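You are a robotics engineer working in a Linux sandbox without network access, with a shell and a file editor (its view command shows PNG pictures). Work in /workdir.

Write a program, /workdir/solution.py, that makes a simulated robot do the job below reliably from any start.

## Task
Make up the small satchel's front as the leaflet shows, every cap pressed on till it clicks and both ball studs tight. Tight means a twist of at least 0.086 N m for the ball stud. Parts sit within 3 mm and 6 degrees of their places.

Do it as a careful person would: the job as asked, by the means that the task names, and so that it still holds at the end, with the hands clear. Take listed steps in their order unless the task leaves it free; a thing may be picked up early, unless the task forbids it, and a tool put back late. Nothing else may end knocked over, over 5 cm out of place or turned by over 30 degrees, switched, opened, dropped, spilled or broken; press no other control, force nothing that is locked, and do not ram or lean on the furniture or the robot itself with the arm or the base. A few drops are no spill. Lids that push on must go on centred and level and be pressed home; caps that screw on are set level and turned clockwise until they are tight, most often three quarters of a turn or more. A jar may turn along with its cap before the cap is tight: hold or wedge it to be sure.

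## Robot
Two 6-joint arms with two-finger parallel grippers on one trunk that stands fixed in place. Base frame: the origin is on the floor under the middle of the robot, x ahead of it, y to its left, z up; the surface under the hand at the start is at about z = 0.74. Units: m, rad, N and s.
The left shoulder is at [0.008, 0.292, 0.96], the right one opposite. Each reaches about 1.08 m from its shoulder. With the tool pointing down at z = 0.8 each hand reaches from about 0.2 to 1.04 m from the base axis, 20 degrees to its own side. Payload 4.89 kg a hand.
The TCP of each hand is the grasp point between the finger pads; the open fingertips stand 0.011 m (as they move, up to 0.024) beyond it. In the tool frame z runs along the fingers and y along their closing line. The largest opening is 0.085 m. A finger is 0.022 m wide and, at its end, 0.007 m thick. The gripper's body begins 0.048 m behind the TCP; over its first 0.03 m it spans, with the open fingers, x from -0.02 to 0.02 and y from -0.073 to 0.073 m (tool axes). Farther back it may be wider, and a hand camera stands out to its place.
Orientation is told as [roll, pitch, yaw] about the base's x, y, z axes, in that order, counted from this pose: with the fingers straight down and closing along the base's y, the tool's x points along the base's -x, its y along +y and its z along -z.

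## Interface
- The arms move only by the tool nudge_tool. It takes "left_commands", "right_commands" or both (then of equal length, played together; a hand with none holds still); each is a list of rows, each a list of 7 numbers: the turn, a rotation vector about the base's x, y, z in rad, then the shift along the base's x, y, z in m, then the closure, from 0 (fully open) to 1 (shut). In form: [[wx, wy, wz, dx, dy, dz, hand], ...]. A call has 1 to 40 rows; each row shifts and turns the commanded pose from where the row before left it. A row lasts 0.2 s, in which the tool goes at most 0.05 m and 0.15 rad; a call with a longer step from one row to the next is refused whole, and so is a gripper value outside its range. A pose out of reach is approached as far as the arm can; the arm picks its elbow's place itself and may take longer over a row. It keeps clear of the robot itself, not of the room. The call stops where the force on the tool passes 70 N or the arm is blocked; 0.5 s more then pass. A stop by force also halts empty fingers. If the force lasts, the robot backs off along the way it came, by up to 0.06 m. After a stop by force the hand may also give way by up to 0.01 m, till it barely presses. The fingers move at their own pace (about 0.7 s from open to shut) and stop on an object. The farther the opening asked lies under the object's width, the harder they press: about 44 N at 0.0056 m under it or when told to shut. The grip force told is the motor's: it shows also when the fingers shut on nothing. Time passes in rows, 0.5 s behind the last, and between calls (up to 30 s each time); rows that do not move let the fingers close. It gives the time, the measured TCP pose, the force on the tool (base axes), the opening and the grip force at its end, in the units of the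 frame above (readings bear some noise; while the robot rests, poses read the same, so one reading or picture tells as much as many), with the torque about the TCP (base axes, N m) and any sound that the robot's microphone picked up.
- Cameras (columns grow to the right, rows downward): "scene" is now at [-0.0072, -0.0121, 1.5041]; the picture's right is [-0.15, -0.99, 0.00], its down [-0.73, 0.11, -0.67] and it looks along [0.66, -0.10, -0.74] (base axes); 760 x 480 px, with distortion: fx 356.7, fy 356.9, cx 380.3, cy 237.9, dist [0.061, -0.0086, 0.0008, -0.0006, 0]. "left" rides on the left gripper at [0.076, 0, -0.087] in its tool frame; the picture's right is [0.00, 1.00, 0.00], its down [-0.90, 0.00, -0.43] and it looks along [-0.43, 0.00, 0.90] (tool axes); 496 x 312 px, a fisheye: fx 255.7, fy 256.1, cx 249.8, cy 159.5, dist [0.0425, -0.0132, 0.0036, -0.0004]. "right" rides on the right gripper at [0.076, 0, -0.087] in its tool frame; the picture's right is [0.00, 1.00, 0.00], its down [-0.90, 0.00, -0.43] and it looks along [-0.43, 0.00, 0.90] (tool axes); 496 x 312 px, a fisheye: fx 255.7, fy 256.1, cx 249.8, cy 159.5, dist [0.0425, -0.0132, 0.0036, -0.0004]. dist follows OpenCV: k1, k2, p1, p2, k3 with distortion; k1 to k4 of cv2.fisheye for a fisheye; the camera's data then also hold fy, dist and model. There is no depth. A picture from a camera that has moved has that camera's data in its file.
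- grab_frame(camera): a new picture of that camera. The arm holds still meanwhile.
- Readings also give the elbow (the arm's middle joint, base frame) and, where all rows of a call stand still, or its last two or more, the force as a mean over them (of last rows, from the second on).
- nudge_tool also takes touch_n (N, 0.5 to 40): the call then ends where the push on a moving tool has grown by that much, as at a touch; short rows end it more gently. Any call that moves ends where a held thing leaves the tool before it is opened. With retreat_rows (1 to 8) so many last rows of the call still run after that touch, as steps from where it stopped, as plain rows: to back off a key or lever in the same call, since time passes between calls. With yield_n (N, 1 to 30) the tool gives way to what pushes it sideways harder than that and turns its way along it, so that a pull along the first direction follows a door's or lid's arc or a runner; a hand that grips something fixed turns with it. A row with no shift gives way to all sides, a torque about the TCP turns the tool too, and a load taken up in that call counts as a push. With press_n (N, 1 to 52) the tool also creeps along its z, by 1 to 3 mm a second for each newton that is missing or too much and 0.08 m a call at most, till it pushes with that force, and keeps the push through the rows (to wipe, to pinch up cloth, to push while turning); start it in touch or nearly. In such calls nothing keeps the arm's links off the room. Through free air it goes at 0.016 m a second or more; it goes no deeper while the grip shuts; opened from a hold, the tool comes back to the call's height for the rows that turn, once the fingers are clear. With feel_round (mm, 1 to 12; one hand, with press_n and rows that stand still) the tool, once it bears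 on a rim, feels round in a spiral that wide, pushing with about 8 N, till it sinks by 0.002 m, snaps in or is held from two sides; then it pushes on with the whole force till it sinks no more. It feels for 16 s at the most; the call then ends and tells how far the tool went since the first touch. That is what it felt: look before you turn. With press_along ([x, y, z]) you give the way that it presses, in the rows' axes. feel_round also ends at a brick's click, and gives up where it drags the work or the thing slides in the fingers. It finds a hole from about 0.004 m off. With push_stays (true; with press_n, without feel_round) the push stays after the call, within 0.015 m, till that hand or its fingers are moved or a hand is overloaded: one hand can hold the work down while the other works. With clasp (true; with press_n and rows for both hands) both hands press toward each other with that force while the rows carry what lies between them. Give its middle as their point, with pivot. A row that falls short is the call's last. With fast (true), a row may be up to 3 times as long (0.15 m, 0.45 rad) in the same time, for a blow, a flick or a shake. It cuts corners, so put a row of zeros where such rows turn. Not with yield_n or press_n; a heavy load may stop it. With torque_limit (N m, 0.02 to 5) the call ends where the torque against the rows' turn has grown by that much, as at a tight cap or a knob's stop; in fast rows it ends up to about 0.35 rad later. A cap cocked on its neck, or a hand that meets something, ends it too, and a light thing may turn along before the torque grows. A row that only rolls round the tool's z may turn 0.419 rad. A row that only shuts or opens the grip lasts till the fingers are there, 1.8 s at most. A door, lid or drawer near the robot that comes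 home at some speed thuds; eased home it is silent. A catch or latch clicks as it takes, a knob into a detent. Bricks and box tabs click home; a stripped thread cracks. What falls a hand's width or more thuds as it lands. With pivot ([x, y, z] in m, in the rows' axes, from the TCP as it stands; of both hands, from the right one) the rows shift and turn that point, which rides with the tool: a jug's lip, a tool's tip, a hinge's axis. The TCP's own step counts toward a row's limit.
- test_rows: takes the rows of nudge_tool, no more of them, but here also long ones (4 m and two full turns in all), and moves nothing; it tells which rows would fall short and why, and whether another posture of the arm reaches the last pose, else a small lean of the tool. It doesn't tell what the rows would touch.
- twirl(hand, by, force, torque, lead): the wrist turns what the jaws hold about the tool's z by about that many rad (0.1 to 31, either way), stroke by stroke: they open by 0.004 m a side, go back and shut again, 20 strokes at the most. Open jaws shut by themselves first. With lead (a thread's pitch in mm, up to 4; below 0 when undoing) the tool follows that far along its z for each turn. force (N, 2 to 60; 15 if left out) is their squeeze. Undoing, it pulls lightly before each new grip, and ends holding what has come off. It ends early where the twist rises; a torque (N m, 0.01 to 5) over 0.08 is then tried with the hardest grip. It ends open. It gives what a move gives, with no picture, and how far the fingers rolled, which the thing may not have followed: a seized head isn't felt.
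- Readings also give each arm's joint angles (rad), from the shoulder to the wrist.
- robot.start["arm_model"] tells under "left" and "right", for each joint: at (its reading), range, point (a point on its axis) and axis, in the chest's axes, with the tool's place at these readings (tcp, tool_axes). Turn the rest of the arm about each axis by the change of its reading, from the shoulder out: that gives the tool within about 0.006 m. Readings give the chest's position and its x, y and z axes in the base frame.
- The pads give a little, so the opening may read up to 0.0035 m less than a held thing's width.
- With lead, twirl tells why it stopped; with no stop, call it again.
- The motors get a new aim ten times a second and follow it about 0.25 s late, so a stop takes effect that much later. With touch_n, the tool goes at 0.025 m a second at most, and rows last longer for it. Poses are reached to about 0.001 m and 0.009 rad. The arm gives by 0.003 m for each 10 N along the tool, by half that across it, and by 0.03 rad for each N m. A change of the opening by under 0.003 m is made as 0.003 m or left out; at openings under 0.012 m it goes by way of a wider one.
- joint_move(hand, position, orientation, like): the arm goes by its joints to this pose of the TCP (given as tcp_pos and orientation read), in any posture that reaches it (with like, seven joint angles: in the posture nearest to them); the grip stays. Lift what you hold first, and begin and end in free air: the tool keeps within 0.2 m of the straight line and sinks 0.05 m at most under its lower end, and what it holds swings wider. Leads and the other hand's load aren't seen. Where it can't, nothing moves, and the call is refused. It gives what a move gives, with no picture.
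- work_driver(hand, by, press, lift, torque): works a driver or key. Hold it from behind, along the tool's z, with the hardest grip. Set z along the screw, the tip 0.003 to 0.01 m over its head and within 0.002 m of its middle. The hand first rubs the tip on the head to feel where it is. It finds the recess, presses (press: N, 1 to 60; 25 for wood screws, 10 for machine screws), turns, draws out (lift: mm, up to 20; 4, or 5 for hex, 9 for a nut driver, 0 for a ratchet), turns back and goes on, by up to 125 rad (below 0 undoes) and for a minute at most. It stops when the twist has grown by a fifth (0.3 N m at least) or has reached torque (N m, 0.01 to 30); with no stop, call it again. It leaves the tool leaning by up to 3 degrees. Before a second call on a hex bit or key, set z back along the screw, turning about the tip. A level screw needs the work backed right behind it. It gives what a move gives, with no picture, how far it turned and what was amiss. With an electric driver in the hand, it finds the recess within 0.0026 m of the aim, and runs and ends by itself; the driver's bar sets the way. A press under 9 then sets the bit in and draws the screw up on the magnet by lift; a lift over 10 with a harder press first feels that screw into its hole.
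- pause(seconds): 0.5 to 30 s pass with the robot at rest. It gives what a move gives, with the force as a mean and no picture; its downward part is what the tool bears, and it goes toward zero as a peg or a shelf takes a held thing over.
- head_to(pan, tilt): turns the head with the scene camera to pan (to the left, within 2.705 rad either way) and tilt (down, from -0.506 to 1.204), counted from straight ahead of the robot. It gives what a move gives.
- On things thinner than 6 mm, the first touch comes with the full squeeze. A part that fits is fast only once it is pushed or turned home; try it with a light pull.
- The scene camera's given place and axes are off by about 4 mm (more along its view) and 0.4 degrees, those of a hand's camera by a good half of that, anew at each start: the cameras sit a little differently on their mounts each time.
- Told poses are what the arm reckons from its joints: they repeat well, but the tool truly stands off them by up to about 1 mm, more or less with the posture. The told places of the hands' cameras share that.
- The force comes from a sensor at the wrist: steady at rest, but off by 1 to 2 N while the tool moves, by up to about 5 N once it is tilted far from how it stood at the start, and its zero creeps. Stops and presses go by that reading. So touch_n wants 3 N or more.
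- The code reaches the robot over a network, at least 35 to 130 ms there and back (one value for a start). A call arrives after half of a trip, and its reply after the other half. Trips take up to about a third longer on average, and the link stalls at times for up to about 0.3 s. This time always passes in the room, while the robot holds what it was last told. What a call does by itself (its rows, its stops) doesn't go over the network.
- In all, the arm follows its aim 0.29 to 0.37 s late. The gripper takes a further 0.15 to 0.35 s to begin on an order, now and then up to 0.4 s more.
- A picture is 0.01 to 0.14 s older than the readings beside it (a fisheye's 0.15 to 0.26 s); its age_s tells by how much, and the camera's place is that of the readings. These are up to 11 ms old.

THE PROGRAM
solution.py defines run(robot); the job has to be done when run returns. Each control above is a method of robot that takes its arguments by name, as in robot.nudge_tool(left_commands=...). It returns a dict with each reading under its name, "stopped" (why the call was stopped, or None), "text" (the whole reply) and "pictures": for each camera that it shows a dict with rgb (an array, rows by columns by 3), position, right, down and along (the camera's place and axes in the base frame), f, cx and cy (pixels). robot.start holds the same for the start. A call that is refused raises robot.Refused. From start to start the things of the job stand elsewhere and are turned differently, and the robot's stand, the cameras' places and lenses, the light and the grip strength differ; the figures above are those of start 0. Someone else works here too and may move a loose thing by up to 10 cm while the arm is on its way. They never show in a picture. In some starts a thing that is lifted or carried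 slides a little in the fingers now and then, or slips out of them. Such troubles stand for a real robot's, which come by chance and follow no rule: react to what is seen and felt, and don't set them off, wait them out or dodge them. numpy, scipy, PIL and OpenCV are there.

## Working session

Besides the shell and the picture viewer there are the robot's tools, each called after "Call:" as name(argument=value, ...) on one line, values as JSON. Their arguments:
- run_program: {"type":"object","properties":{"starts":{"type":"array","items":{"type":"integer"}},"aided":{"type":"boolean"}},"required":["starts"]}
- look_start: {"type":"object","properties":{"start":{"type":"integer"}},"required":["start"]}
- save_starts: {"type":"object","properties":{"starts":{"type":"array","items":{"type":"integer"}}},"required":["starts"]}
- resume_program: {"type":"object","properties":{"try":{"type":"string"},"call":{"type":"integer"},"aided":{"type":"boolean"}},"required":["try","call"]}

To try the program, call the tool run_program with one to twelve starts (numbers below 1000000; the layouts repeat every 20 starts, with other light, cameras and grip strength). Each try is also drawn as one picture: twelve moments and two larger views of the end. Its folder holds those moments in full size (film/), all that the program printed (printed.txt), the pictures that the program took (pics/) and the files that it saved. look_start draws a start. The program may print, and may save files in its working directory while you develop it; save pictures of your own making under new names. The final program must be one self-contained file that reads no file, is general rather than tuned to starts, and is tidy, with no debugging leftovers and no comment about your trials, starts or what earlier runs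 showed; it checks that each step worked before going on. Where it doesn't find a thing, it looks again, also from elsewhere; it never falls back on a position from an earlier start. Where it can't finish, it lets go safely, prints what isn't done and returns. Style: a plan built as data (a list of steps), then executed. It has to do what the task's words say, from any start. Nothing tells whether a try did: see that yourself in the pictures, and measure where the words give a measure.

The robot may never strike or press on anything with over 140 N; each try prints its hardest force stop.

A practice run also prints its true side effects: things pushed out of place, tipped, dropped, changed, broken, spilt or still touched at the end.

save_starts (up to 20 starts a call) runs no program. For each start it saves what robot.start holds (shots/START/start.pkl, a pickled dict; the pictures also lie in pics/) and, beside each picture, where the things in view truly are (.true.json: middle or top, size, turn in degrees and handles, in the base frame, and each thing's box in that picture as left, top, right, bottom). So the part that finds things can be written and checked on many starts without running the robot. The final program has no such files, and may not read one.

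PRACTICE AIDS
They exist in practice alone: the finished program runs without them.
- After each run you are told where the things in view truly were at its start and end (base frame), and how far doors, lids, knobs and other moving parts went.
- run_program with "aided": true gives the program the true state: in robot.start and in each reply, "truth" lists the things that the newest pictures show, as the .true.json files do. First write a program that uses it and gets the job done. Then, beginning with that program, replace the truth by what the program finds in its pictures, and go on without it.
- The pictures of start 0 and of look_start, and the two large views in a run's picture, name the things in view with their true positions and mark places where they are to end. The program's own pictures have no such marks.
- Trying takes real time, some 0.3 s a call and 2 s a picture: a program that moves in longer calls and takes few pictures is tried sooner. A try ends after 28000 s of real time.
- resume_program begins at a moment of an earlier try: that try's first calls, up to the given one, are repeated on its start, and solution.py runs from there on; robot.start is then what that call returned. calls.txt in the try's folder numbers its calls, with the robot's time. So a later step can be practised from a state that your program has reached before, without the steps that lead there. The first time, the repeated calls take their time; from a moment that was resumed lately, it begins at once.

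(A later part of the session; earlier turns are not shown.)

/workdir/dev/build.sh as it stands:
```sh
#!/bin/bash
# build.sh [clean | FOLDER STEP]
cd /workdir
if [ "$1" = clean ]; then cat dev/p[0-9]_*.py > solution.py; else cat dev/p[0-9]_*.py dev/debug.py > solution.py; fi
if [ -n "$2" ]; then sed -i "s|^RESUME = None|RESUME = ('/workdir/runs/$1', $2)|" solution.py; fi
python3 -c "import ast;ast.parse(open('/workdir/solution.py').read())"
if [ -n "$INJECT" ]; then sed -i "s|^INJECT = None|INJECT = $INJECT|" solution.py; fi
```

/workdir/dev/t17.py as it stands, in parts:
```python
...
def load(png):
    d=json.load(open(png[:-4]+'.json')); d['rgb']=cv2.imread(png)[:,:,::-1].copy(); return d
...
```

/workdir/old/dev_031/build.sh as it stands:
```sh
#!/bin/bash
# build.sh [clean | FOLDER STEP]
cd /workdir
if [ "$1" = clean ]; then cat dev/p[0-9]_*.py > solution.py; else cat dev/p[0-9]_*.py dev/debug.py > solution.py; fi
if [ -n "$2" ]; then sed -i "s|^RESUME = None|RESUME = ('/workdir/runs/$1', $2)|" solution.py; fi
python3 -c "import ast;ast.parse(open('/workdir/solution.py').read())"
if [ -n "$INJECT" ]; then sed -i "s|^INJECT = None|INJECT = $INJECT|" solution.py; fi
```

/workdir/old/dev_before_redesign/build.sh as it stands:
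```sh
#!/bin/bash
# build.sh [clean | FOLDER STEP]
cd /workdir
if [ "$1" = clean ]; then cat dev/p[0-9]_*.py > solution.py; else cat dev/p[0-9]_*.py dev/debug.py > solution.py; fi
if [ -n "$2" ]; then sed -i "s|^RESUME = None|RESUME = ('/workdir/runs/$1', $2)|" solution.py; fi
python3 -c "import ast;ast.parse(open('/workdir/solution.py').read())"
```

View /tmp/b.png

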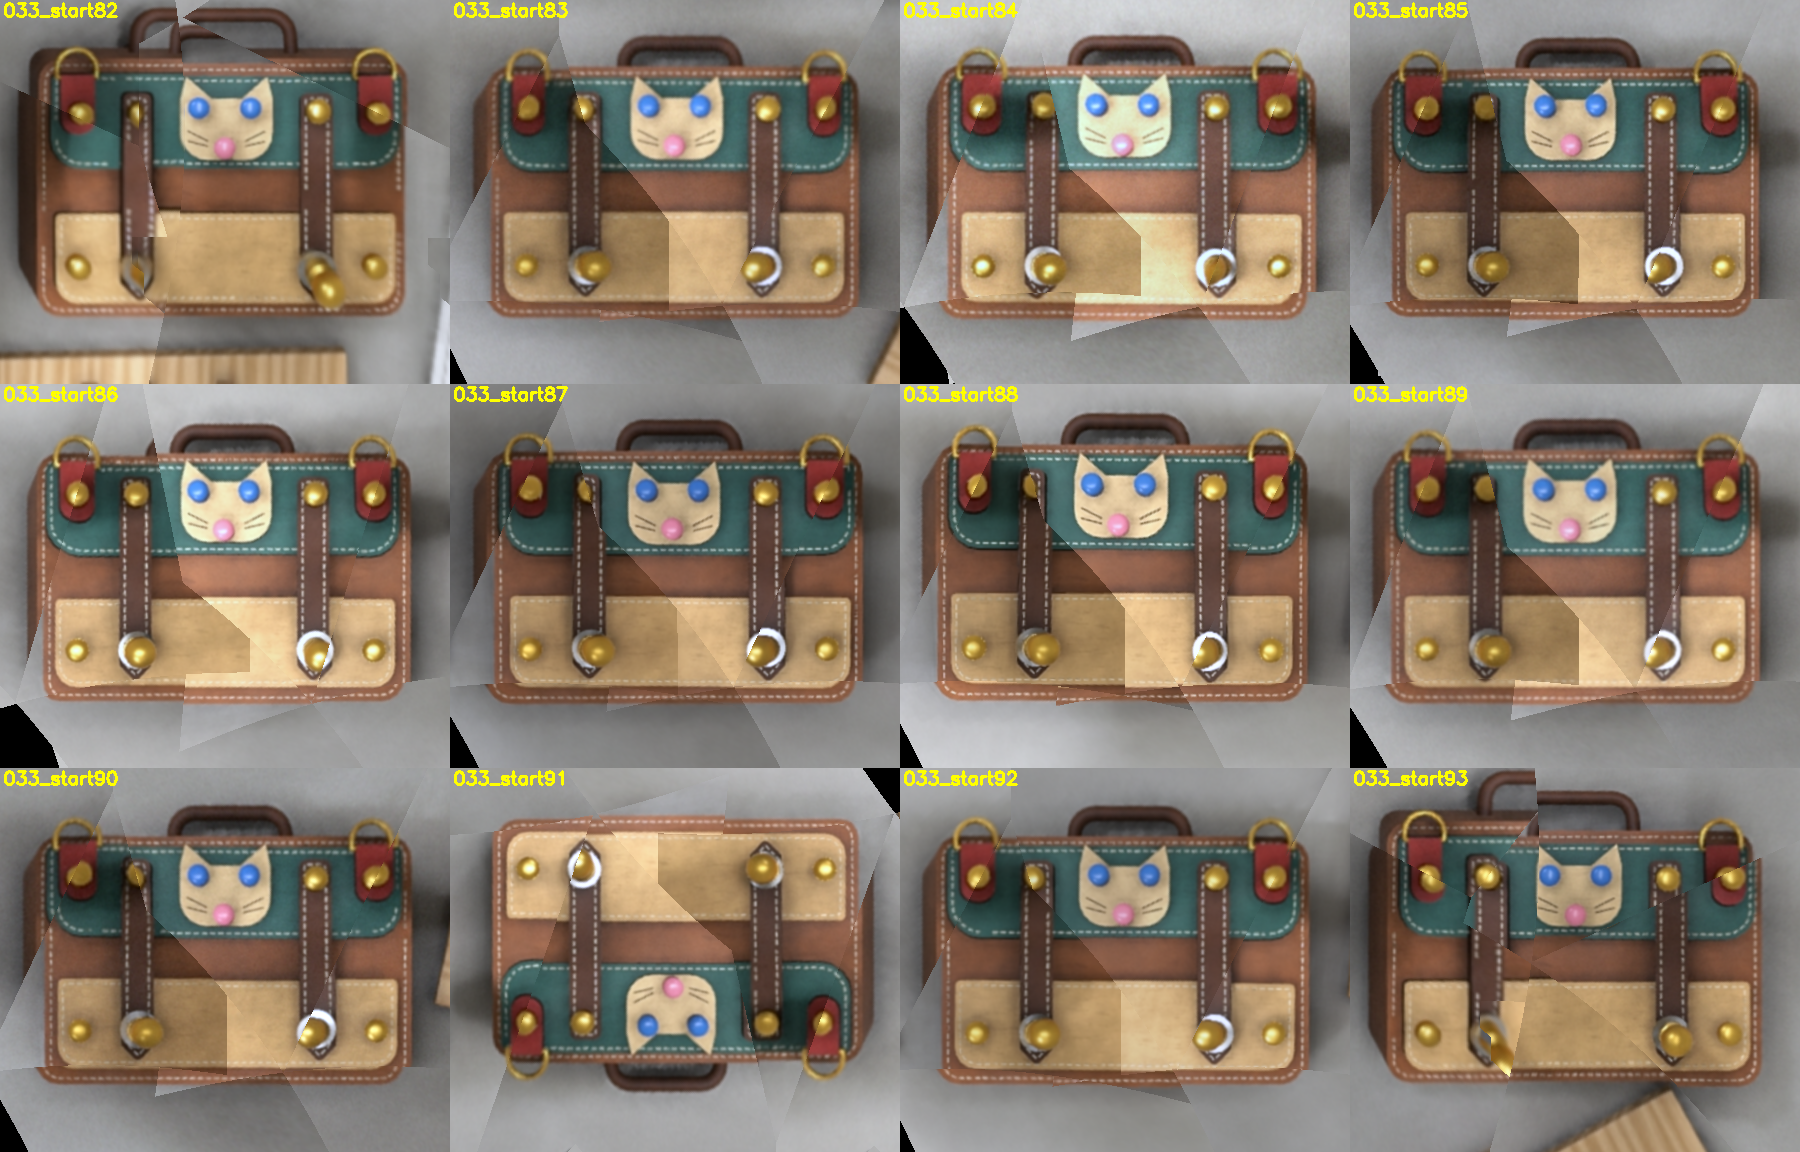

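```bash
cd /workdir; python3 - <<'E'
import glob,json,os
fs=sorted([f for f in glob.glob('runs/033_start92/pics/*.json')],key=lambda f:int(os.path.basename(f).split('_')[0]))
for f in fs:
    c=json.load(open(f)); p=c['position']
    print(os.path.basename(f)[:-5],'%.2f %.2f %.3f'%tuple(p),end=' | ')
E
```

```text
000_left 0.53 0.04 1.104 | 000_scene -0.01 -0.01 1.506 | 000_right 0.44 -0.38 1.102 | 004_scene -0.01 -0.01 1.506 | 007_left 0.65 0.02 0.969 | 009_left 0.62 -0.05 0.968 | 011_left 0.65 -0.12 0.968 | 014_left 0.68 0.18 1.005 | 016_left 0.65 0.24 1.005 | 018_left 0.68 0.31 1.004 | 022_right 0.64 0.01 0.970 | 025_right 0.61 -0.06 0.970 | 027_right 0.64 -0.12 0.969 | 030_right 0.74 -0.38 1.006 | 032_right 0.71 -0.31 1.005 | 034_right 0.74 -0.25 1.004 | 038_left 0.70 0.31 0.888 | 047_left 0.74 0.02 0.911 | 053_left 0.74 0.02 0.918 | 057_left 0.61 0.28 0.888 | 066_left 0.66 0.02 0.912 | 078_left 0.66 0.02 0.919 | 082_right 0.62 -0.37 0.892 | 090_right 0.57 0.03 0.922 | 099_right 0.57 0.03 0.928 | 102_right 0.67 -0.32 0.891 | 109_right 0.58 -0.15 0.921 | 116_right 0.58 -0.15 0.927 | 120_left 0.74 0.24 0.889 | 128_left 0.66 -0.06 0.915 | 133_left 0.66 -0.05 0.924 | 137_right 0.74 -0.34 0.874 | 145_right 0.63 -0.06 0.909 | 157_right 0.63 -0.06 0.914 | 160_right 0.71 -0.37 0.892 | 168_right 0.67 -0.04 0.925 | 180_right 0.67 -0.04 0.930 | 183_right 0.71 -0.33 0.891 | 191_right 0.69 -0.02 0.926 | 196_right 0.69 -0.00 1.004 | 198_right 0.66 -0.07 1.005 | 200_right 0.69 -0.13 1.004 | 204_left 0.80 -0.05 0.905 | 206_left 0.76 0.02 0.904 | 208_left 0.80 0.09 0.906 | 212_left 0.86 0.07 0.895 | 224_left 0.44 0.02 0.918 | 226_left 0.41 -0.05 0.917 | 228_left 0.44 -0.12 0.917 | 233_right 0.52 0.02 0.887 | 245_right 0.44 0.02 0.917 | 247_right 0.41 -0.05 0.916 | 249_right 0.44 -0.12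 0.917 | 252_right 0.41 -0.05 0.877 | 259_right 0.69 -0.02 0.927 | 265_right 0.69 -0.02 0.932 | 268_right 0.72 -0.23 0.892 | 279_right 0.64 -0.07 1.004 | 281_right 0.61 -0.00 1.004 | 283_right 0.64 0.07 1.004 | 286_right 0.64 0.05 0.976 | 288_right 0.61 -0.01 0.975 | 290_right 0.64 -0.08 0.975 | 292_right 0.62 -0.02 0.922 | 298_right 0.62 -0.00 0.920 | 307_right 0.62 -0.00 0.925 | 310_right 0.72 -0.27 0.892 | 317_right 0.62 -0.11 0.920 | 323_right 0.62 -0.11 0.926 | 326_left 0.76 0.17 0.893 | 333_left 0.67 0.03 0.919 | 338_left 0.67 0.03 0.927 | 341_left 0.72 0.32 0.892 | 348_left 0.68 -0.15 0.919 | 353_left 0.68 -0.14 0.926 | 357_right 0.62 -0.32 0.892 | 364_right 0.67 -0.00 0.926 | 375_right 0.67 -0.00 0.931 | 379_right 0.66 -0.37 0.891 | 385_right 0.67 -0.11 0.927 | 396_right 0.67 -0.11 0.931 | 401_right 0.69 -0.17 1.004 | 403_right 0.66 -0.11 1.004 | 405_right 0.69 -0.04 1.004 | 407_right 0.69 -0.04 0.955 | 409_right 0.66 -0.11 0.955 | 411_right 0.69 -0.17 0.955 | 413_right 0.65 0.04 0.967 | 415_right 0.69 0.10 0.966 | 417_right 0.67 -0.32 0.881 | 425_right 0.65 0.06 0.916 | 431_right 0.65 0.06 0.922 | 433_right 0.69 -0.08 0.967 | 435_right 0.66 -0.14 0.966 | 437_right 0.71 -0.47 0.906 | 443_right 0.69 -0.13 0.939 | 450_right 0.69 -0.13 0.946 | 452_right 0.78 -0.32 0.889 | 460_right 0.57 -0.00 0.923 | 471_right 0.57 -0.01 0.929 | 474_right 0.76 -0.33 0.889 | 481_right 0.58 -0.12 0.923 | 487_right 0.58 -0.12 0.929 | 489_right 0.83 -0.40 0.933 | 491_right 0.79 -0.33 0.934 | 493_right 0.78 -0.20 0.933 | 495_right 0.92 -0.30 0.934 | 498_right 0.85 -0.30 0.933 | 500_right 0.80 -0.35 0.934 | 503_right 0.80 -0.33 0.893 | 509_right 0.57 -0.01 0.931 | 537_right 0.58 -0.03 0.938 | 540_right 0.80 -0.36 0.893 | 549_right 0.58 -0.11 0.932 | 575_right 0.59 -0.14 0.939 | 577_right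 0.65 0.03 0.967 | 579_right 0.69 0.10 0.966 | 581_right 0.69 -0.08 0.966 | 583_right 0.66 -0.14 0.967 | 
```

```bash
cd /workdir; python3 - <<'E'
import cv2,numpy as np
d='runs/033_start92/pics/'
ims=[]
for n in ['191_right','204_left','375_right','385_right','396_right','407_right']:
    im=cv2.resize(cv2.imread(d+n+'.png'),None,fx=1.25,fy=1.25); cv2.putText(im,n,(3,16),0,0.6,(0,255,255),2); ims.append(im)
cv2.imwrite('/tmp/c.png',np.vstack([np.hstack(ims[:3]),np.hstack(ims[3:])]))
E
```

```text
(no output)
```

View /tmp/c.png

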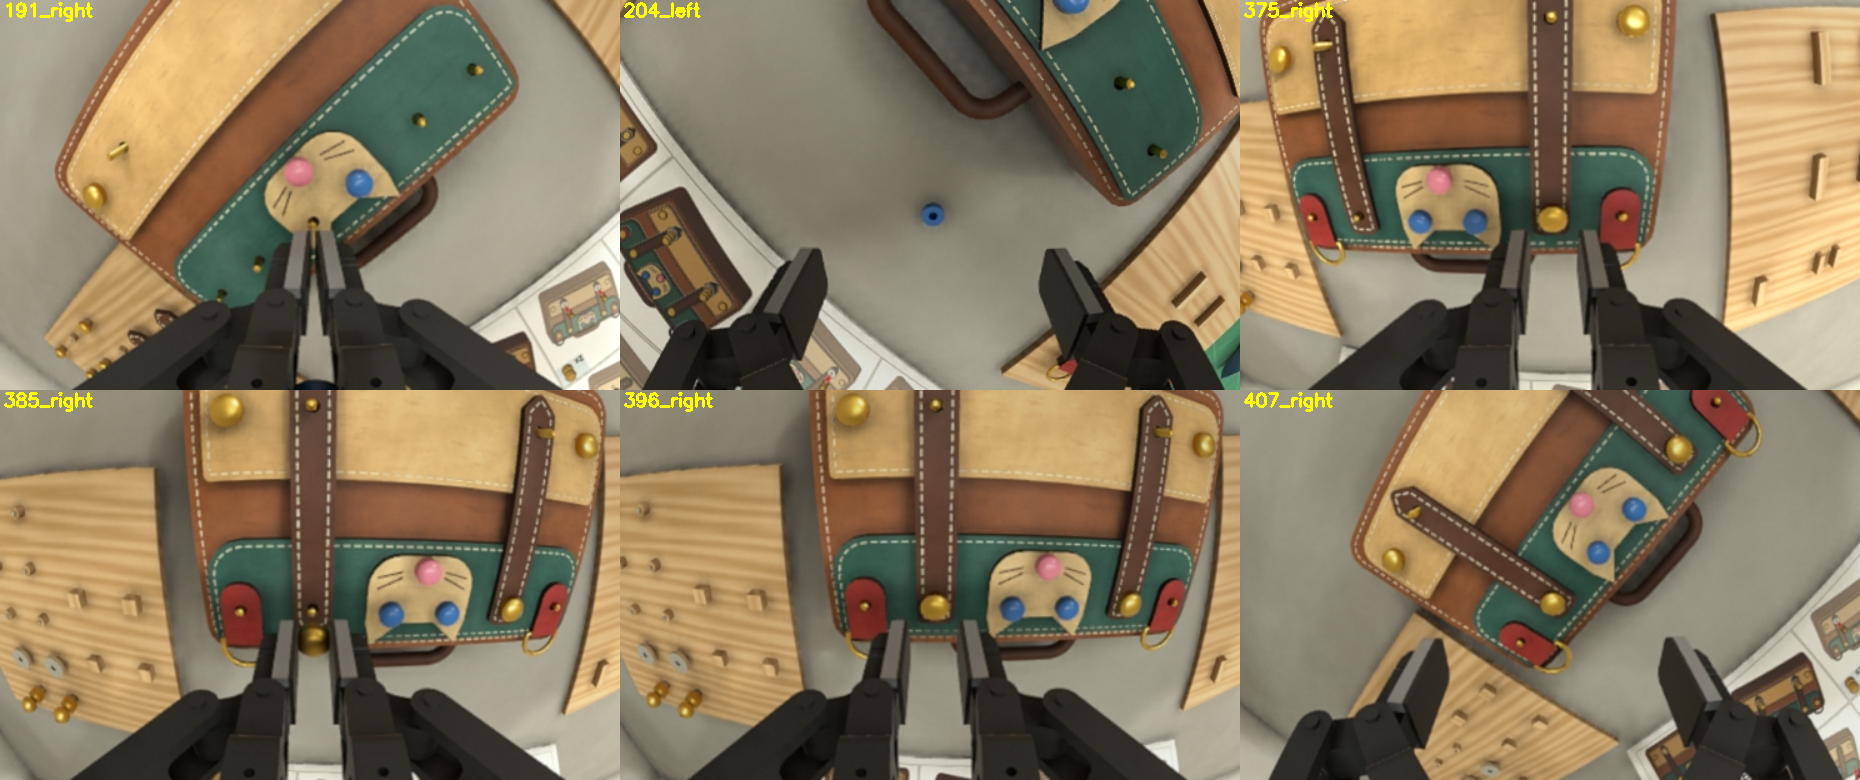

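```bash
cd /workdir; cp solution.py old/solution_clean_033.py; dev/build.sh; grep -n "^RESUME\|^INJECT" solution.py
```

```text
2073:RESUME = None
2075:INJECT = None
```

Call:
run_program(starts=[94,95,96,97,98,99,300,301,302,313,305,311])

```text
start 94: the program ran to its end; ended at 1149 s after 478 calls; force stops 0; side effects: none; picture: runs/034_start94/film.png
truly, at the start (base frame, m): small satchel middle [0.633, -0.155, 0.77], turned -92.0 degrees; pocket panel middle [0.52, 0.113, 0.759], turned -88.0 degrees; flap panel middle [0.61, 0.115, 0.759], turned -88.0 degrees; cat badge middle [0.712, 0.118, 0.759], turned -88.0 degrees; closing strap middle [0.577, -0.356, 0.759], turned -106.0 degrees; ring tab middle [0.712, 0.196, 0.759], turned -88.0 degrees; silver concho middle [0.592, -0.461, 0.757], turned -106.0 degrees; closing strap middle [0.564, -0.403, 0.759], turned -106.0 degrees; ring tab middle [0.717, 0.04, 0.759], turned -88.0 degrees; silver concho middle [0.58, -0.504, 0.757], turned -106.0 degrees; ball stud middle [0.636, -0.473, 0.768], turned -106.0 degrees; ball stud middle [0.623, -0.516, 0.768], turned -106.0 degrees; rivet cap middle [0.462, -0.424, 0.758], turned -106.0 degrees; rivet cap middle [0.45, -0.467, 0.758], turned -106.0 degrees; rivet cap middle [0.438, -0.51, 0.758], turned -106.0 degrees; rivet cap middle [0.506, -0.436, 0.758], turned -106.0 degrees
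truly, at the end (base frame, m): small satchel middle [0.633, -0.156, 0.77], turned -91.0 degrees; pocket panel middle [0.577, -0.155, 0.784], turned -91.0 degrees; flap panel middle [0.657, -0.156, 0.784], turned -91.0 degrees; cat badge middle [0.66, -0.158, 0.788], turned -91.0 degrees; closing strap middle [0.613, -0.21, 0.788], turned -91.0 degrees; ring tab middle [0.674, -0.246, 0.788], turned -92.0 degrees; closing strap middle [0.616, -0.102, 0.788], turned -92.0 degrees; ring tab middle [0.678, -0.068, 0.788], turned -92.0 degrees; silver concho middle [0.574, -0.101, 0.792], turned -137.0 degrees; ball stud middle [0.57, -0.209, 0.807], turned -131.0 degrees; ball stud middle [0.573, -0.101, 0.807], turned -127.0 degrees; rivet cap middle [0.574, -0.066, 0.79], turned -110.0 degrees; rivet cap middle [0.666, -0.068, 0.794], turned -111.0 degrees; rivet cap middle [0.57, -0.244, 0.79], turned -110.0 degrees; duster middle [0.436, 0.417, 0.761], its own corners [[0.388, 0.513, 0.741], [0.42, 0.413, 0.741], [0.553, 0.357, 0.758], [0.373, 0.427, 0.741]], 22% lying open; rivet board middle [0.555, -0.445, 0.749], turned -106.0 degrees
the ball stud is not in the fingers as it was; trying again

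start 95: the program ran to its end; ended at 1095 s after 439 calls; force stops 0; side effects: none; picture: runs/034_start95/film.png
truly, at the start (base frame, m): small satchel middle [0.758, -0.042, 0.77], turned -87.0 degrees; pocket panel middle [0.572, 0.253, 0.759], turned -103.0 degrees; flap panel middle [0.659, 0.232, 0.759], turned -103.0 degrees; cat badge middle [0.759, 0.209, 0.759], turned -103.0 degrees; closing strap middle [0.706, -0.237, 0.759], turned -88.0 degrees; ring tab middle [0.779, 0.284, 0.759], turned -103.0 degrees; silver concho middle [0.752, -0.333, 0.757], turned -88.0 degrees; closing strap middle [0.708, -0.286, 0.759], turned -88.0 degrees; ring tab middle [0.743, 0.132, 0.759], turned -103.0 degrees; silver concho middle [0.754, -0.378, 0.757], turned -88.0 degrees; ball stud middle [0.797, -0.331, 0.768], turned -88.0 degrees; ball stud middle [0.799, -0.376, 0.768], turned -88.0 degrees; rivet cap middle [0.618, -0.337, 0.758], turned -88.0 degrees; rivet cap middle [0.619, -0.382, 0.758], turned -88.0 degrees; rivet cap middle [0.621, -0.427, 0.758], turned -88.0 degrees; rivet cap middle [0.663, -0.336, 0.758], turned -88.0 degrees
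truly, at the end (base frame, m): small satchel middle [0.758, -0.042, 0.77], turned -87.0 degrees; pocket panel middle [0.702, -0.045, 0.784], turned -87.0 degrees; flap panel middle [0.783, -0.04, 0.784], turned -87.0 degrees; cat badge middle [0.785, -0.04, 0.788], turned -87.0 degrees; closing strap middle [0.737, 0.012, 0.788], turned -87.0 degrees; ring tab middle [0.805, -0.128, 0.788], turned -86.0 degrees; silver concho middle [0.694, 0.009, 0.792], turned -130.0 degrees; closing strap middle [0.742, -0.096, 0.788], turned -87.0 degrees; ring tab middle [0.797, 0.05, 0.788], turned -87.0 degrees; silver concho middle [0.7, -0.099, 0.792], turned -145.0 degrees; ball stud middle [0.7, -0.099, 0.807], turned -110.0 degrees; ball stud middle [0.694, 0.009, 0.807], turned -109.0 degrees; rivet cap middle [0.786, 0.014, 0.794], turned -84.0 degrees; rivet cap middle [0.702, -0.134, 0.79], turned -85.0 degrees; rivet cap middle [0.793, -0.129, 0.794], turned -162.0 degrees; rivet cap middle [0.693, 0.044, 0.79], turned -84.0 degrees

start 96: the program ran to its end; ended at 1177 s after 482 calls; force stops 0; side effects: none; picture: runs/034_start96/film.png
truly, at the start (base frame, m): small satchel middle [0.737, -0.153, 0.77], turned -94.0 degrees; pocket panel middle [0.643, 0.105, 0.759], turned -79.0 degrees; flap panel middle [0.731, 0.122, 0.759], turned -79.0 degrees; cat badge middle [0.832, 0.143, 0.759], turned -79.0 degrees; closing strap middle [0.714, -0.366, 0.759], turned -82.0 degrees; ring tab middle [0.819, 0.22, 0.759], turned -79.0 degrees; silver concho middle [0.771, -0.456, 0.757], turned -82.0 degrees; closing strap middle [0.721, -0.414, 0.759], turned -82.0 degrees; ring tab middle [0.85, 0.067, 0.759], turned -79.0 degrees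; silver concho middle [0.777, -0.5, 0.757], turned -82.0 degrees; ball stud middle [0.815, -0.449, 0.768], turned -82.0 degrees; ball stud middle [0.798, -0.491, 0.756], turned -134.0 degrees; rivet cap middle [0.637, -0.474, 0.758], turned -82.0 degrees; rivet cap middle [0.643, -0.519, 0.758], turned -82.0 degrees; rivet cap middle [0.649, -0.563, 0.758], turned -82.0 degrees; rivet cap middle [0.681, -0.468, 0.758], turned -82.0 degrees
truly, at the end (base frame, m): small satchel middle [0.737, -0.153, 0.77], turned -94.0 degrees; pocket panel middle [0.681, -0.149, 0.784], turned -94.0 degrees; flap panel middle [0.761, -0.155, 0.784], turned -94.0 degrees; cat badge middle [0.765, -0.155, 0.788], turned -94.0 degrees; closing strap middle [0.723, -0.098, 0.788], turned -94.0 degrees; ring tab middle [0.772, -0.244, 0.788], turned -96.0 degrees; silver concho middle [0.681, -0.094, 0.792], turned -41.0 degrees; closing strap middle [0.715, -0.204, 0.788], turned -94.0 degrees; ring tab middle [0.786, -0.067, 0.788], turned -95.0 degrees; silver concho middle [0.672, -0.202, 0.792], turned -56.0 degrees; ball stud middle [0.68, -0.094, 0.807], turned -118.0 degrees; ball stud middle [0.672, -0.202, 0.807], turned -178.0 degrees; rivet cap middle [0.669, -0.237, 0.79], turned -85.0 degrees; rivet cap middle [0.683, -0.059, 0.79], turned -84.0 degrees; eye cap middle [0.769, -0.17, 0.794], turned -130.0 degrees; eye cap middle [0.771, -0.14, 0.794], turned -86.0 degrees

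start 97: the program ran to its end; ended at 1258 s after 541 calls; force stops 0; side effects: none; picture: runs/034_start97/film.png
truly, at the start (base frame, m): small satchel middle [0.806, -0.052, 0.77], turned -88.0 degrees; pocket panel middle [0.687, 0.237, 0.759], turned -93.0 degrees; flap panel middle [0.777, 0.231, 0.759], turned -93.0 degrees; cat badge middle [0.879, 0.226, 0.759], turned -93.0 degrees; closing strap middle [0.697, -0.25, 0.759], turned -96.0 degrees; ring tab middle [0.886, 0.303, 0.759], turned -93.0 degrees; silver concho middle [0.73, -0.351, 0.757], turned -96.0 degrees; closing strap middle [0.692, -0.299, 0.759], turned -96.0 degrees; ring tab middle [0.877, 0.148, 0.759], turned -93.0 degrees; silver concho middle [0.726, -0.396, 0.757], turned -96.0 degrees; ball stud middle [0.798, -0.36, 0.756], turned -36.0 degrees; ball stud middle [0.784, -0.42, 0.756], turned 32.0 degrees; rivet cap middle [0.596, -0.338, 0.758], turned -96.0 degrees; rivet cap middle [0.592, -0.383, 0.758], turned -96.0 degrees; rivet cap middle [0.587, -0.427, 0.758], turned -96.0 degrees; rivet cap middle [0.641, -0.342, 0.758], turned -96.0 degrees
truly, at the end (base frame, m): small satchel middle [0.805, -0.052, 0.77], turned -89.0 degrees; pocket panel middle [0.749, -0.052, 0.784], turned -89.0 degrees; flap panel middle [0.83, -0.051, 0.784], turned -89.0 degrees; cat badge middle [0.833, -0.051, 0.788], turned -90.0 degrees; closing strap middle [0.785, 0.002, 0.788], turned -89.0 degrees; ring tab middle [0.847, 0.037, 0.788], turned -89.0 degrees; silver concho middle [0.743, 0.002, 0.792], turned 159.0 degrees; closing strap middle [0.788, -0.105, 0.788], turned -89.0 degrees; ring tab middle [0.849, -0.139, 0.788], turned -87.0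 degrees; silver concho middle [0.745, -0.107, 0.792], turned -152.0 degrees; ball stud middle [0.745, -0.107, 0.807], turned 178.0 degrees; ball stud middle [0.743, 0.001, 0.807], turned 89.0 degrees; rivet cap middle [0.745, -0.142, 0.79], turned -95.0 degrees; rivet cap middle [0.837, -0.105, 0.794], turned -96.0 degrees; rivet cap middle [0.837, -0.141, 0.795], turned -19.0 degrees; rivet cap middle [0.835, 0.003, 0.794], turned -100.0 degrees
the rivet cap is not in the fingers as it was; trying again
the ring tab is not where it was; trying again

start 98: the program ran to its end; ended at 1205 s after 461 calls; force stops 0; side effects: none; picture: runs/034_start98/film.png
truly, at the start (base frame, m): small satchel middle [0.605, -0.14, 0.77], turned -10.0 degrees; pocket panel middle [0.489, 0.122, 0.759], turned -92.0 degrees; flap panel middle [0.579, 0.119, 0.759], turned -92.0 degrees; cat badge middle [0.682, 0.116, 0.759], turned -92.0 degrees; closing strap middle [0.65, -0.355, 0.759], turned -78.0 degrees; ring tab middle [0.686, 0.194, 0.759], turned -92.0 degrees; silver concho middle [0.712, -0.441, 0.757], turned -78.0 degrees; closing strap middle [0.66, -0.403, 0.759], turned -78.0 degrees; ring tab middle [0.682, 0.038, 0.759], turned -92.0 degrees; silver concho middle [0.721, -0.485, 0.757], turned -78.0 degrees; ball stud middle [0.756, -0.432, 0.768], turned -78.0 degrees; ball stud middle [0.765, -0.476, 0.768], turned -78.0 degrees; rivet cap middle [0.579, -0.468, 0.758], turned -78.0 degrees; rivet cap middle [0.588, -0.512, 0.758], turned -78.0 degrees; rivet cap middle [0.597, -0.556, 0.758], turned -78.0 degrees; rivet cap middle [0.623, -0.459, 0.758], turned -78.0 degrees
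truly, at the end (base frame, m): small satchel middle [0.605, -0.14, 0.77], turned -10.0 degrees; pocket panel middle [0.595, -0.196, 0.784], turned -10.0 degrees; flap panel middle [0.61, -0.117, 0.784], turned -10.0 degrees; cat badge middle [0.61, -0.114, 0.788], turned -10.0 degrees; closing strap middle [0.654, -0.169, 0.788], turned -10.0 degrees; ring tab middle [0.525, -0.082, 0.788], turned -10.0 degrees; silver concho middle [0.541, -0.19, 0.792], turned -44.0 degrees; closing strap middle [0.547, -0.148, 0.788], turned -11.0 degrees; ring tab middle [0.7, -0.114, 0.788], turned -10.0 degrees; ball stud middle [0.647, -0.21, 0.807], turned -101.0 degrees; ball stud middle [0.541, -0.191, 0.807], turned -99.0 degrees; rivet cap middle [0.507, -0.185, 0.791], turned -63.0 degrees; rivet cap middle [0.682, -0.216, 0.791], turned -69.0 degrees; rivet cap middle [0.557, -0.1, 0.794], turned -65.0 degrees; rivet cap middle [0.522, -0.094, 0.794], turned -44.0 degrees; eye cap middle [0.596, -0.105, 0.795], turned -94.0 degrees
a part slipped from the right hand; trying again

start 99: the program ran to its end; ended at 1204 s after 495 calls; force stops 0; side effects: none; picture: runs/034_start99/film.png
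truly, at the start (base frame, m): small satchel middle [0.758, -0.047, 0.77], turned -83.0 degrees; pocket panel middle [0.633, 0.231, 0.759], turned -82.0 degrees; flap panel middle [0.722, 0.244, 0.759], turned -82.0 degrees; cat badge middle [0.823, 0.258, 0.759], turned -82.0 degrees; closing strap middle [0.787, -0.223, 0.759], turned -86.0 degrees; ring tab middle [0.814, 0.336, 0.759], turned -82.0 degrees; silver concho middle [0.836, -0.317, 0.757], turned -86.0 degrees; closing strap middle [0.79, -0.272, 0.759], turned -86.0 degrees; ring tab middle [0.837, 0.182, 0.759], turned -82.0 degrees; silver concho middle [0.839, -0.362, 0.757], turned -86.0 degrees; ball stud middle [0.881, -0.314, 0.768], turned -86.0 degrees; ball stud middle [0.89, -0.341, 0.756], turned 104.0 degrees; rivet cap middle [0.701, -0.326, 0.758], turned -86.0 degrees; rivet cap middle [0.704, -0.371, 0.758], turned -86.0 degrees; rivet cap middle [0.707, -0.416, 0.758], turned -86.0 degrees; rivet cap middle [0.746, -0.323, 0.758], turned -86.0 degrees
truly, at the end (base frame, m): small satchel middle [0.758, -0.047, 0.77], turned -82.0 degrees; pocket panel middle [0.703, -0.056, 0.784], turned -82.0 degrees; flap panel middle [0.783, -0.044, 0.784], turned -83.0 degrees; cat badge middle [0.786, -0.043, 0.788], turned -83.0 degrees; closing strap middle [0.748, -0.102, 0.788], turned -82.0 degrees; ring tab middle [0.789, 0.047, 0.788], turned -82.0 degrees; silver concho middle [0.704, -0.109, 0.792], turned -138.0 degrees; closing strap middle [0.733, 0.003, 0.788], turned -82.0 degrees; ring tab middle [0.812, -0.129, 0.788], turned -81.0 degrees; silver concho middle [0.691, -0.002, 0.792], turned 178.0 degrees; ball stud middle [0.69, -0.002, 0.807], turned -11.0 degrees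; ball stud middle [0.705, -0.109, 0.807], turned 0.0 degrees; rivet cap middle [0.782, 0.01, 0.794], turned -78.0 degrees; rivet cap middle [0.71, -0.144, 0.79], turned -78.0 degrees; rivet cap middle [0.796, -0.097, 0.794], turned -78.0 degrees; rivet cap middle [0.686, 0.033, 0.79], turned -79.0 degrees

start 300: the program ran to its end; ended at 1343 s after 512 calls; force stops 0; side effects: none; picture: runs/034_start300/film.png
truly, at the start (base frame, m): small satchel middle [0.715, -0.137, 0.77], turned -87.0 degrees; pocket panel middle [0.569, 0.182, 0.759], turned -104.0 degrees; flap panel middle [0.656, 0.16, 0.759], turned -104.0 degrees; cat badge middle [0.756, 0.134, 0.759], turned -104.0 degrees; closing strap middle [0.632, -0.363, 0.759], turned -73.0 degrees; ring tab middle [0.777, 0.209, 0.759], turned -104.0 degrees; silver concho middle [0.703, -0.442, 0.757], turned -73.0 degrees; closing strap middle [0.647, -0.41, 0.759], turned -73.0 degrees; ring tab middle [0.739, 0.058, 0.759], turned -104.0 degrees; silver concho middle [0.716, -0.485, 0.757], turned -73.0 degrees; ball stud middle [0.73, -0.428, 0.756], turned -52.0 degrees; ball stud middle [0.759, -0.472, 0.768], turned -73.0 degrees; rivet cap middle [0.574, -0.483, 0.758], turned -73.0 degrees; rivet cap middle [0.587, -0.526, 0.758], turned -73.0 degrees; rivet cap middle [0.601, -0.569, 0.758], turned -73.0 degrees; rivet cap middle [0.617, -0.469, 0.758], turned -73.0 degrees
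truly, at the end (base frame, m): small satchel middle [0.715, -0.137, 0.77], turned -88.0 degrees; pocket panel middle [0.659, -0.139, 0.784], turned -88.0 degrees; flap panel middle [0.739, -0.135, 0.784], turned -88.0 degrees; cat badge middle [0.742, -0.135, 0.788], turned -88.0 degrees; closing strap middle [0.695, -0.084, 0.788], turned -88.0 degrees; ring tab middle [0.76, -0.224, 0.788], turned -88.0 degrees; silver concho middle [0.655, -0.193, 0.792], turned -86.0 degrees; closing strap middle [0.698, -0.192, 0.788], turned -88.0 degrees; ring tab middle [0.755, -0.046, 0.788], turned -88.0 degrees; silver concho middle [0.652, -0.085, 0.792], turned -41.0 degrees; ball stud middle [0.656, -0.193, 0.807], turned -180.0 degrees; ball stud middle [0.652, -0.085, 0.807], turned -90.0 degrees; rivet cap middle [0.657, -0.228, 0.79], turned -68.0 degrees; rivet cap middle [0.748, -0.19, 0.794], turned -66.0 degrees; rivet cap middle [0.749, -0.225, 0.794], turned 5.0 degrees; rivet cap middle [0.743, -0.047, 0.794], turned -66.0 degrees
a part slipped from the right hand; trying again

start 301: the program ran to its end; ended at 1219 s after 511 calls; force stops 0; side effects: none; picture: runs/034_start301/film.png
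truly, at the start (base frame, m): small satchel middle [0.658, -0.05, 0.77], turned 168.0 degrees; pocket panel middle [0.575, 0.201, 0.759], turned -81.0 degrees; flap panel middle [0.664, 0.215, 0.759], turned -81.0 degrees; cat badge middle [0.765, 0.231, 0.759], turned -81.0 degrees; closing strap middle [0.683, -0.261, 0.759], turned -70.0 degrees; ring tab middle [0.756, 0.308, 0.759], turned -81.0 degrees; silver concho middle [0.757, -0.337, 0.757], turned -70.0 degrees; closing strap middle [0.7, -0.307, 0.759], turned -70.0 degrees; ring tab middle [0.78, 0.154, 0.759], turned -81.0 degrees; silver concho middle [0.772, -0.379, 0.757], turned -70.0 degrees; ball stud middle [0.809, -0.303, 0.756], turned -3.0 degrees; ball stud middle [0.826, -0.379, 0.756], turned -4.0 degrees; rivet cap middle [0.63, -0.384, 0.758], turned -70.0 degrees; rivet cap middle [0.646, -0.426, 0.758], turned -70.0 degrees; rivet cap middle [0.661, -0.468, 0.758], turned -70.0 degrees; rivet cap middle [0.672, -0.368, 0.758], turned -70.0 degrees
truly, at the end (base frame, m): small satchel middle [0.658, -0.049, 0.77], turned 168.0 degrees; pocket panel middle [0.669, 0.006, 0.784], turned 168.0 degrees; flap panel middle [0.654, -0.073, 0.784], turned 168.0 degrees; cat badge middle [0.653, -0.076, 0.788], turned 169.0 degrees; closing strap middle [0.609, -0.022, 0.788], turned 169.0 degrees; ring tab middle [0.563, -0.073, 0.788], turned 168.0 degrees; closing strap middle [0.716, -0.042, 0.788], turned 168.0 degrees; ring tab middle [0.737, -0.11, 0.788], turned 168.0 degrees; silver concho middle [0.618, 0.021, 0.792], turned -65.0 degrees; ball stud middle [0.723, 0.0, 0.807], turned 79.0 degrees; ball stud middle [0.617, 0.021, 0.807], turned -99.0 degrees; rivet cap middle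 [0.583, 0.028, 0.79], turned -65.0 degrees; rivet cap middle [0.599, -0.069, 0.794], turned 24.0 degrees; rivet cap middle [0.565, -0.062, 0.794], turned -156.0 degrees; rivet cap middle [0.757, -0.007, 0.79], turned -65.0 degrees; rivet cap middle [0.705, -0.091, 0.795], turned -111.0 degrees
the ball stud is not where it was; trying again

start 302: the program ran to its end; ended at 1212 s after 496 calls; force stops 0; side effects: none; picture: runs/034_start302/film.png
truly, at the start (base frame, m): small satchel middle [0.667, -0.069, 0.77], turned 0.0 degrees; pocket panel middle [0.577, 0.181, 0.759], turned -79.0 degrees; flap panel middle [0.666, 0.198, 0.759], turned -79.0 degrees; cat badge middle [0.766, 0.218, 0.759], turned -79.0 degrees; closing strap middle [0.63, -0.241, 0.759], turned -89.0 degrees; ring tab middle [0.753, 0.295, 0.759], turned -79.0 degrees; silver concho middle [0.674, -0.338, 0.757], turned -89.0 degrees; closing strap middle [0.63, -0.29, 0.759], turned -89.0 degrees; ring tab middle [0.784, 0.142, 0.759], turned -79.0 degrees; silver concho middle [0.675, -0.383, 0.757], turned -89.0 degrees; ball stud middle [0.719, -0.337, 0.768], turned -89.0 degrees; ball stud middle [0.781, -0.398, 0.748], turned -16.0 degrees; rivet cap middle [0.539, -0.339, 0.758], turned -89.0 degrees; rivet cap middle [0.54, -0.384, 0.758], turned -89.0 degrees; rivet cap middle [0.54, -0.429, 0.758], turned -89.0 degrees; rivet cap middle [0.584, -0.339, 0.758], turned -89.0 degrees
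truly, at the end (base frame, m): small satchel middle [0.666, -0.069, 0.77], turned 0.0 degrees; pocket panel middle [0.666, -0.127, 0.784], turned 0.0 degrees; flap panel middle [0.667, -0.046, 0.784], turned 0.0 degrees; cat badge middle [0.665, -0.042, 0.788], turned 1.0 degrees; closing strap middle [0.72, -0.088, 0.788], turned 0.0 degrees; ring tab middle [0.755, -0.026, 0.788], turned -1.0 degrees; closing strap middle [0.613, -0.087, 0.788], turned 0.0 degrees; ring tab middle [0.577, -0.027, 0.788], turned 0.0 degrees; ball stud middle [0.611, -0.13, 0.807], turned -103.0 degrees; ball stud middle [0.719, -0.131, 0.807], turned 79.0 degrees; rivet cap middle [0.576, -0.13, 0.79], turned -90.0 degrees; rivet cap middle [0.612, -0.038, 0.794], turned -90.0 degrees; rivet cap middle [0.577, -0.038, 0.794], turned -90.0 degrees; rivet cap middle [0.754, -0.131, 0.79], turned -90.0 degrees; eye cap middle [0.681, -0.037, 0.794], turned -75.0 degrees; eye cap middle [0.651, -0.036, 0.794], turned 1.0 degrees
the rivet cap is not in the fingers as it was; trying again

start 313: the program ran to its end; ended at 1208 s after 498 calls; force stops 0; side effects: none; picture: runs/034_start313/film.png
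truly, at the start (base frame, m): small satchel middle [0.76, -0.036, 0.77], turned 1.0 degrees; pocket panel middle [0.715, 0.213, 0.759], turned -86.0 degrees; flap panel middle [0.805, 0.22, 0.759], turned -86.0 degrees; cat badge middle [0.907, 0.228, 0.759], turned -86.0 degrees; closing strap middle [0.734, -0.244, 0.759], turned -60.0 degrees; ring tab middle [0.903, 0.306, 0.759], turned -86.0 degrees; silver concho middle [0.82, -0.306, 0.757], turned -60.0 degrees; closing strap middle [0.759, -0.286, 0.759], turned -60.0 degrees; ring tab middle [0.915, 0.15, 0.759], turned -86.0 degrees; silver concho middle [0.843, -0.344, 0.757], turned -60.0 degrees; ball stud middle [0.84, -0.273, 0.756], turned 118.0 degrees; ball stud middle [0.864, -0.326, 0.756], turned -155.0 degrees; rivet cap middle [0.704, -0.374, 0.758], turned -60.0 degrees; rivet cap middle [0.726, -0.413, 0.758], turned -60.0 degrees; rivet cap middle [0.749, -0.451, 0.758], turned -60.0 degrees; rivet cap middle [0.742, -0.351, 0.758], turned -60.0 degrees
truly, at the end (base frame, m): small satchel middle [0.76, -0.037, 0.77], turned 1.0 degrees; pocket panel middle [0.762, -0.093, 0.784], turned 1.0 degrees; flap panel middle [0.761, -0.012, 0.784], turned 1.0 degrees; cat badge middle [0.761, -0.009, 0.788], turned 1.0 degrees; closing strap middle [0.707, -0.056, 0.788], turned 1.0 degrees; ring tab middle [0.672, 0.004, 0.788], turned 0.0 degrees; closing strap middle [0.815, -0.055, 0.788], turned 1.0 degrees; ring tab middle [0.848, 0.008, 0.788], turned 2.0 degrees; ball stud middle [0.707, -0.099, 0.807], turned 76.0 degrees; ball stud middle [0.815, -0.097, 0.807], turned 91.0 degrees; rivet cap middle [0.672, -0.099, 0.79], turned -61.0 degrees; rivet cap middle [0.85, -0.096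, 0.79], turned -60.0 degrees; eye cap middle [0.745, -0.004, 0.794], turned -152.0 degrees; eye cap middle [0.775, -0.003, 0.794], turned -47.0 degrees; nose cap middle [0.76, -0.027, 0.794], turned 161.0 degrees; duster middle [0.636, 0.517, 0.761], its own corners [[0.588, 0.613, 0.741], [0.62, 0.513, 0.741], [0.754, 0.457, 0.758], [0.573, 0.526, 0.741]], 22% lying open

start 305: the program ran to its end; ended at 1265 s after 537 calls; force stops 0; side effects: none; picture: runs/034_start305/film.png
truly, at the start (base frame, m): small satchel middle [0.638, -0.036, 0.77], turned -92.0 degrees; pocket panel middle [0.593, 0.237, 0.759], turned -84.0 degrees; flap panel middle [0.682, 0.247, 0.759], turned -84.0 degrees; cat badge middle [0.784, 0.258, 0.759], turned -84.0 degrees; closing strap middle [0.691, -0.261, 0.759], turned -79.0 degrees; ring tab middle [0.778, 0.336, 0.759], turned -84.0 degrees; silver concho middle [0.752, -0.347, 0.757], turned -79.0 degrees; closing strap middle [0.7, -0.309, 0.759], turned -79.0 degrees; ring tab middle [0.795, 0.18, 0.759], turned -84.0 degrees; silver concho middle [0.761, -0.392, 0.757], turned -79.0 degrees; ball stud middle [0.795, -0.354, 0.756], turned -69.0 degrees; ball stud middle [0.805, -0.383, 0.768], turned -79.0 degrees; rivet cap middle [0.62, -0.374, 0.758], turned -79.0 degrees; rivet cap middle [0.629, -0.418, 0.758], turned -79.0 degrees; rivet cap middle [0.638, -0.462, 0.758], turned -79.0 degrees; rivet cap middle [0.664, -0.365, 0.758], turned -79.0 degrees
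truly, at the end (base frame, m): small satchel middle [0.638, -0.037, 0.77], turned -92.0 degrees; pocket panel middle [0.58, -0.035, 0.784], turned -92.0 degrees; flap panel middle [0.662, -0.036, 0.784], turned -92.0 degrees; cat badge middle [0.664, -0.038, 0.788], turned -92.0 degrees; closing strap middle [0.622, 0.017, 0.788], turned -92.0 degrees; ring tab middle [0.684, 0.051, 0.788], turned -92.0 degrees; silver concho middle [0.579, 0.019, 0.792], turned 8.0 degrees; closing strap middle [0.617, -0.089, 0.788], turned -92.0 degrees; ring tab middle [0.676, -0.127, 0.788], turned -92.0 degrees; silver concho middle [0.575, -0.088, 0.792], turned -127.0 degrees; ball stud middle [0.575, -0.088, 0.807], turned 83.0 degrees; ball stud middle [0.578, 0.02, 0.807], turned -69.0 degrees; rivet cap middle [0.58, 0.055, 0.79], turned -80.0 degrees; rivet cap middle [0.666, -0.092, 0.794], turned 9.0 degrees; rivet cap middle [0.665, -0.127, 0.794], turned 25.0 degrees; rivet cap middle [0.573, -0.123, 0.79], turned -80.0 degrees

start 311: the program ran to its end; ended at 1332 s after 569 calls; force stops 0; side effects: none; picture: runs/034_start311/film.png
truly, at the start (base frame, m): small satchel middle [0.743, -0.048, 0.77], turned -96.0 degrees; pocket panel middle [0.651, 0.221, 0.759], turned -88.0 degrees; flap panel middle [0.741, 0.225, 0.759], turned -88.0 degrees; cat badge middle [0.844, 0.229, 0.759], turned -88.0 degrees; closing strap middle [0.692, -0.269, 0.759], turned -70.0 degrees; ring tab middle [0.843, 0.307, 0.759], turned -88.0 degrees; silver concho middle [0.765, -0.345, 0.757], turned -70.0 degrees; closing strap middle [0.708, -0.315, 0.759], turned -70.0 degrees; ring tab middle [0.849, 0.151, 0.759], turned -88.0 degrees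; silver concho middle [0.78, -0.388, 0.757], turned -70.0 degrees; ball stud middle [0.824, -0.337, 0.756], turned -171.0 degrees; ball stud middle [0.841, -0.368, 0.756], turned 65.0 degrees; rivet cap middle [0.638, -0.391, 0.758], turned -70.0 degrees; rivet cap middle [0.653, -0.433, 0.758], turned -70.0 degrees; rivet cap middle [0.668, -0.475, 0.758], turned -70.0 degrees; rivet cap middle [0.681, -0.376, 0.758], turned -70.0 degrees
truly, at the end (base frame, m): small satchel middle [0.743, -0.048, 0.77], turned -96.0 degrees; pocket panel middle [0.687, -0.042, 0.784], turned -96.0 degrees; flap panel middle [0.768, -0.052, 0.784], turned -96.0 degrees; cat badge middle [0.771, -0.052, 0.788], turned -96.0 degrees; closing strap middle [0.731, 0.006, 0.788], turned -96.0 degrees; ring tab middle [0.777, -0.141, 0.788], turned -95.0 degrees; silver concho middle [0.689, 0.012, 0.792], turned 14.0 degrees; closing strap middle [0.72, -0.101, 0.788], turned -96.0 degrees; ring tab middle [0.794, 0.035, 0.788], turned -96.0 degrees; silver concho middle [0.677, -0.096, 0.792], turned -13.0 degrees; ball stud middle [0.677, -0.096, 0.807], turned 31.0 degrees; ball stud middle [0.688, 0.012, 0.807], turned 96.0 degrees; rivet cap middle [0.78, 0.002, 0.794], turned -74.0 degrees; rivet cap middle [0.691, 0.046, 0.791], turned 5.0 degrees; rivet cap middle [0.783, 0.037, 0.794], turned -2.0 degrees; rivet cap middle [0.673, -0.131, 0.79], turned -76.0 degrees
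the rivet cap is not in the fingers as it was; trying again
```

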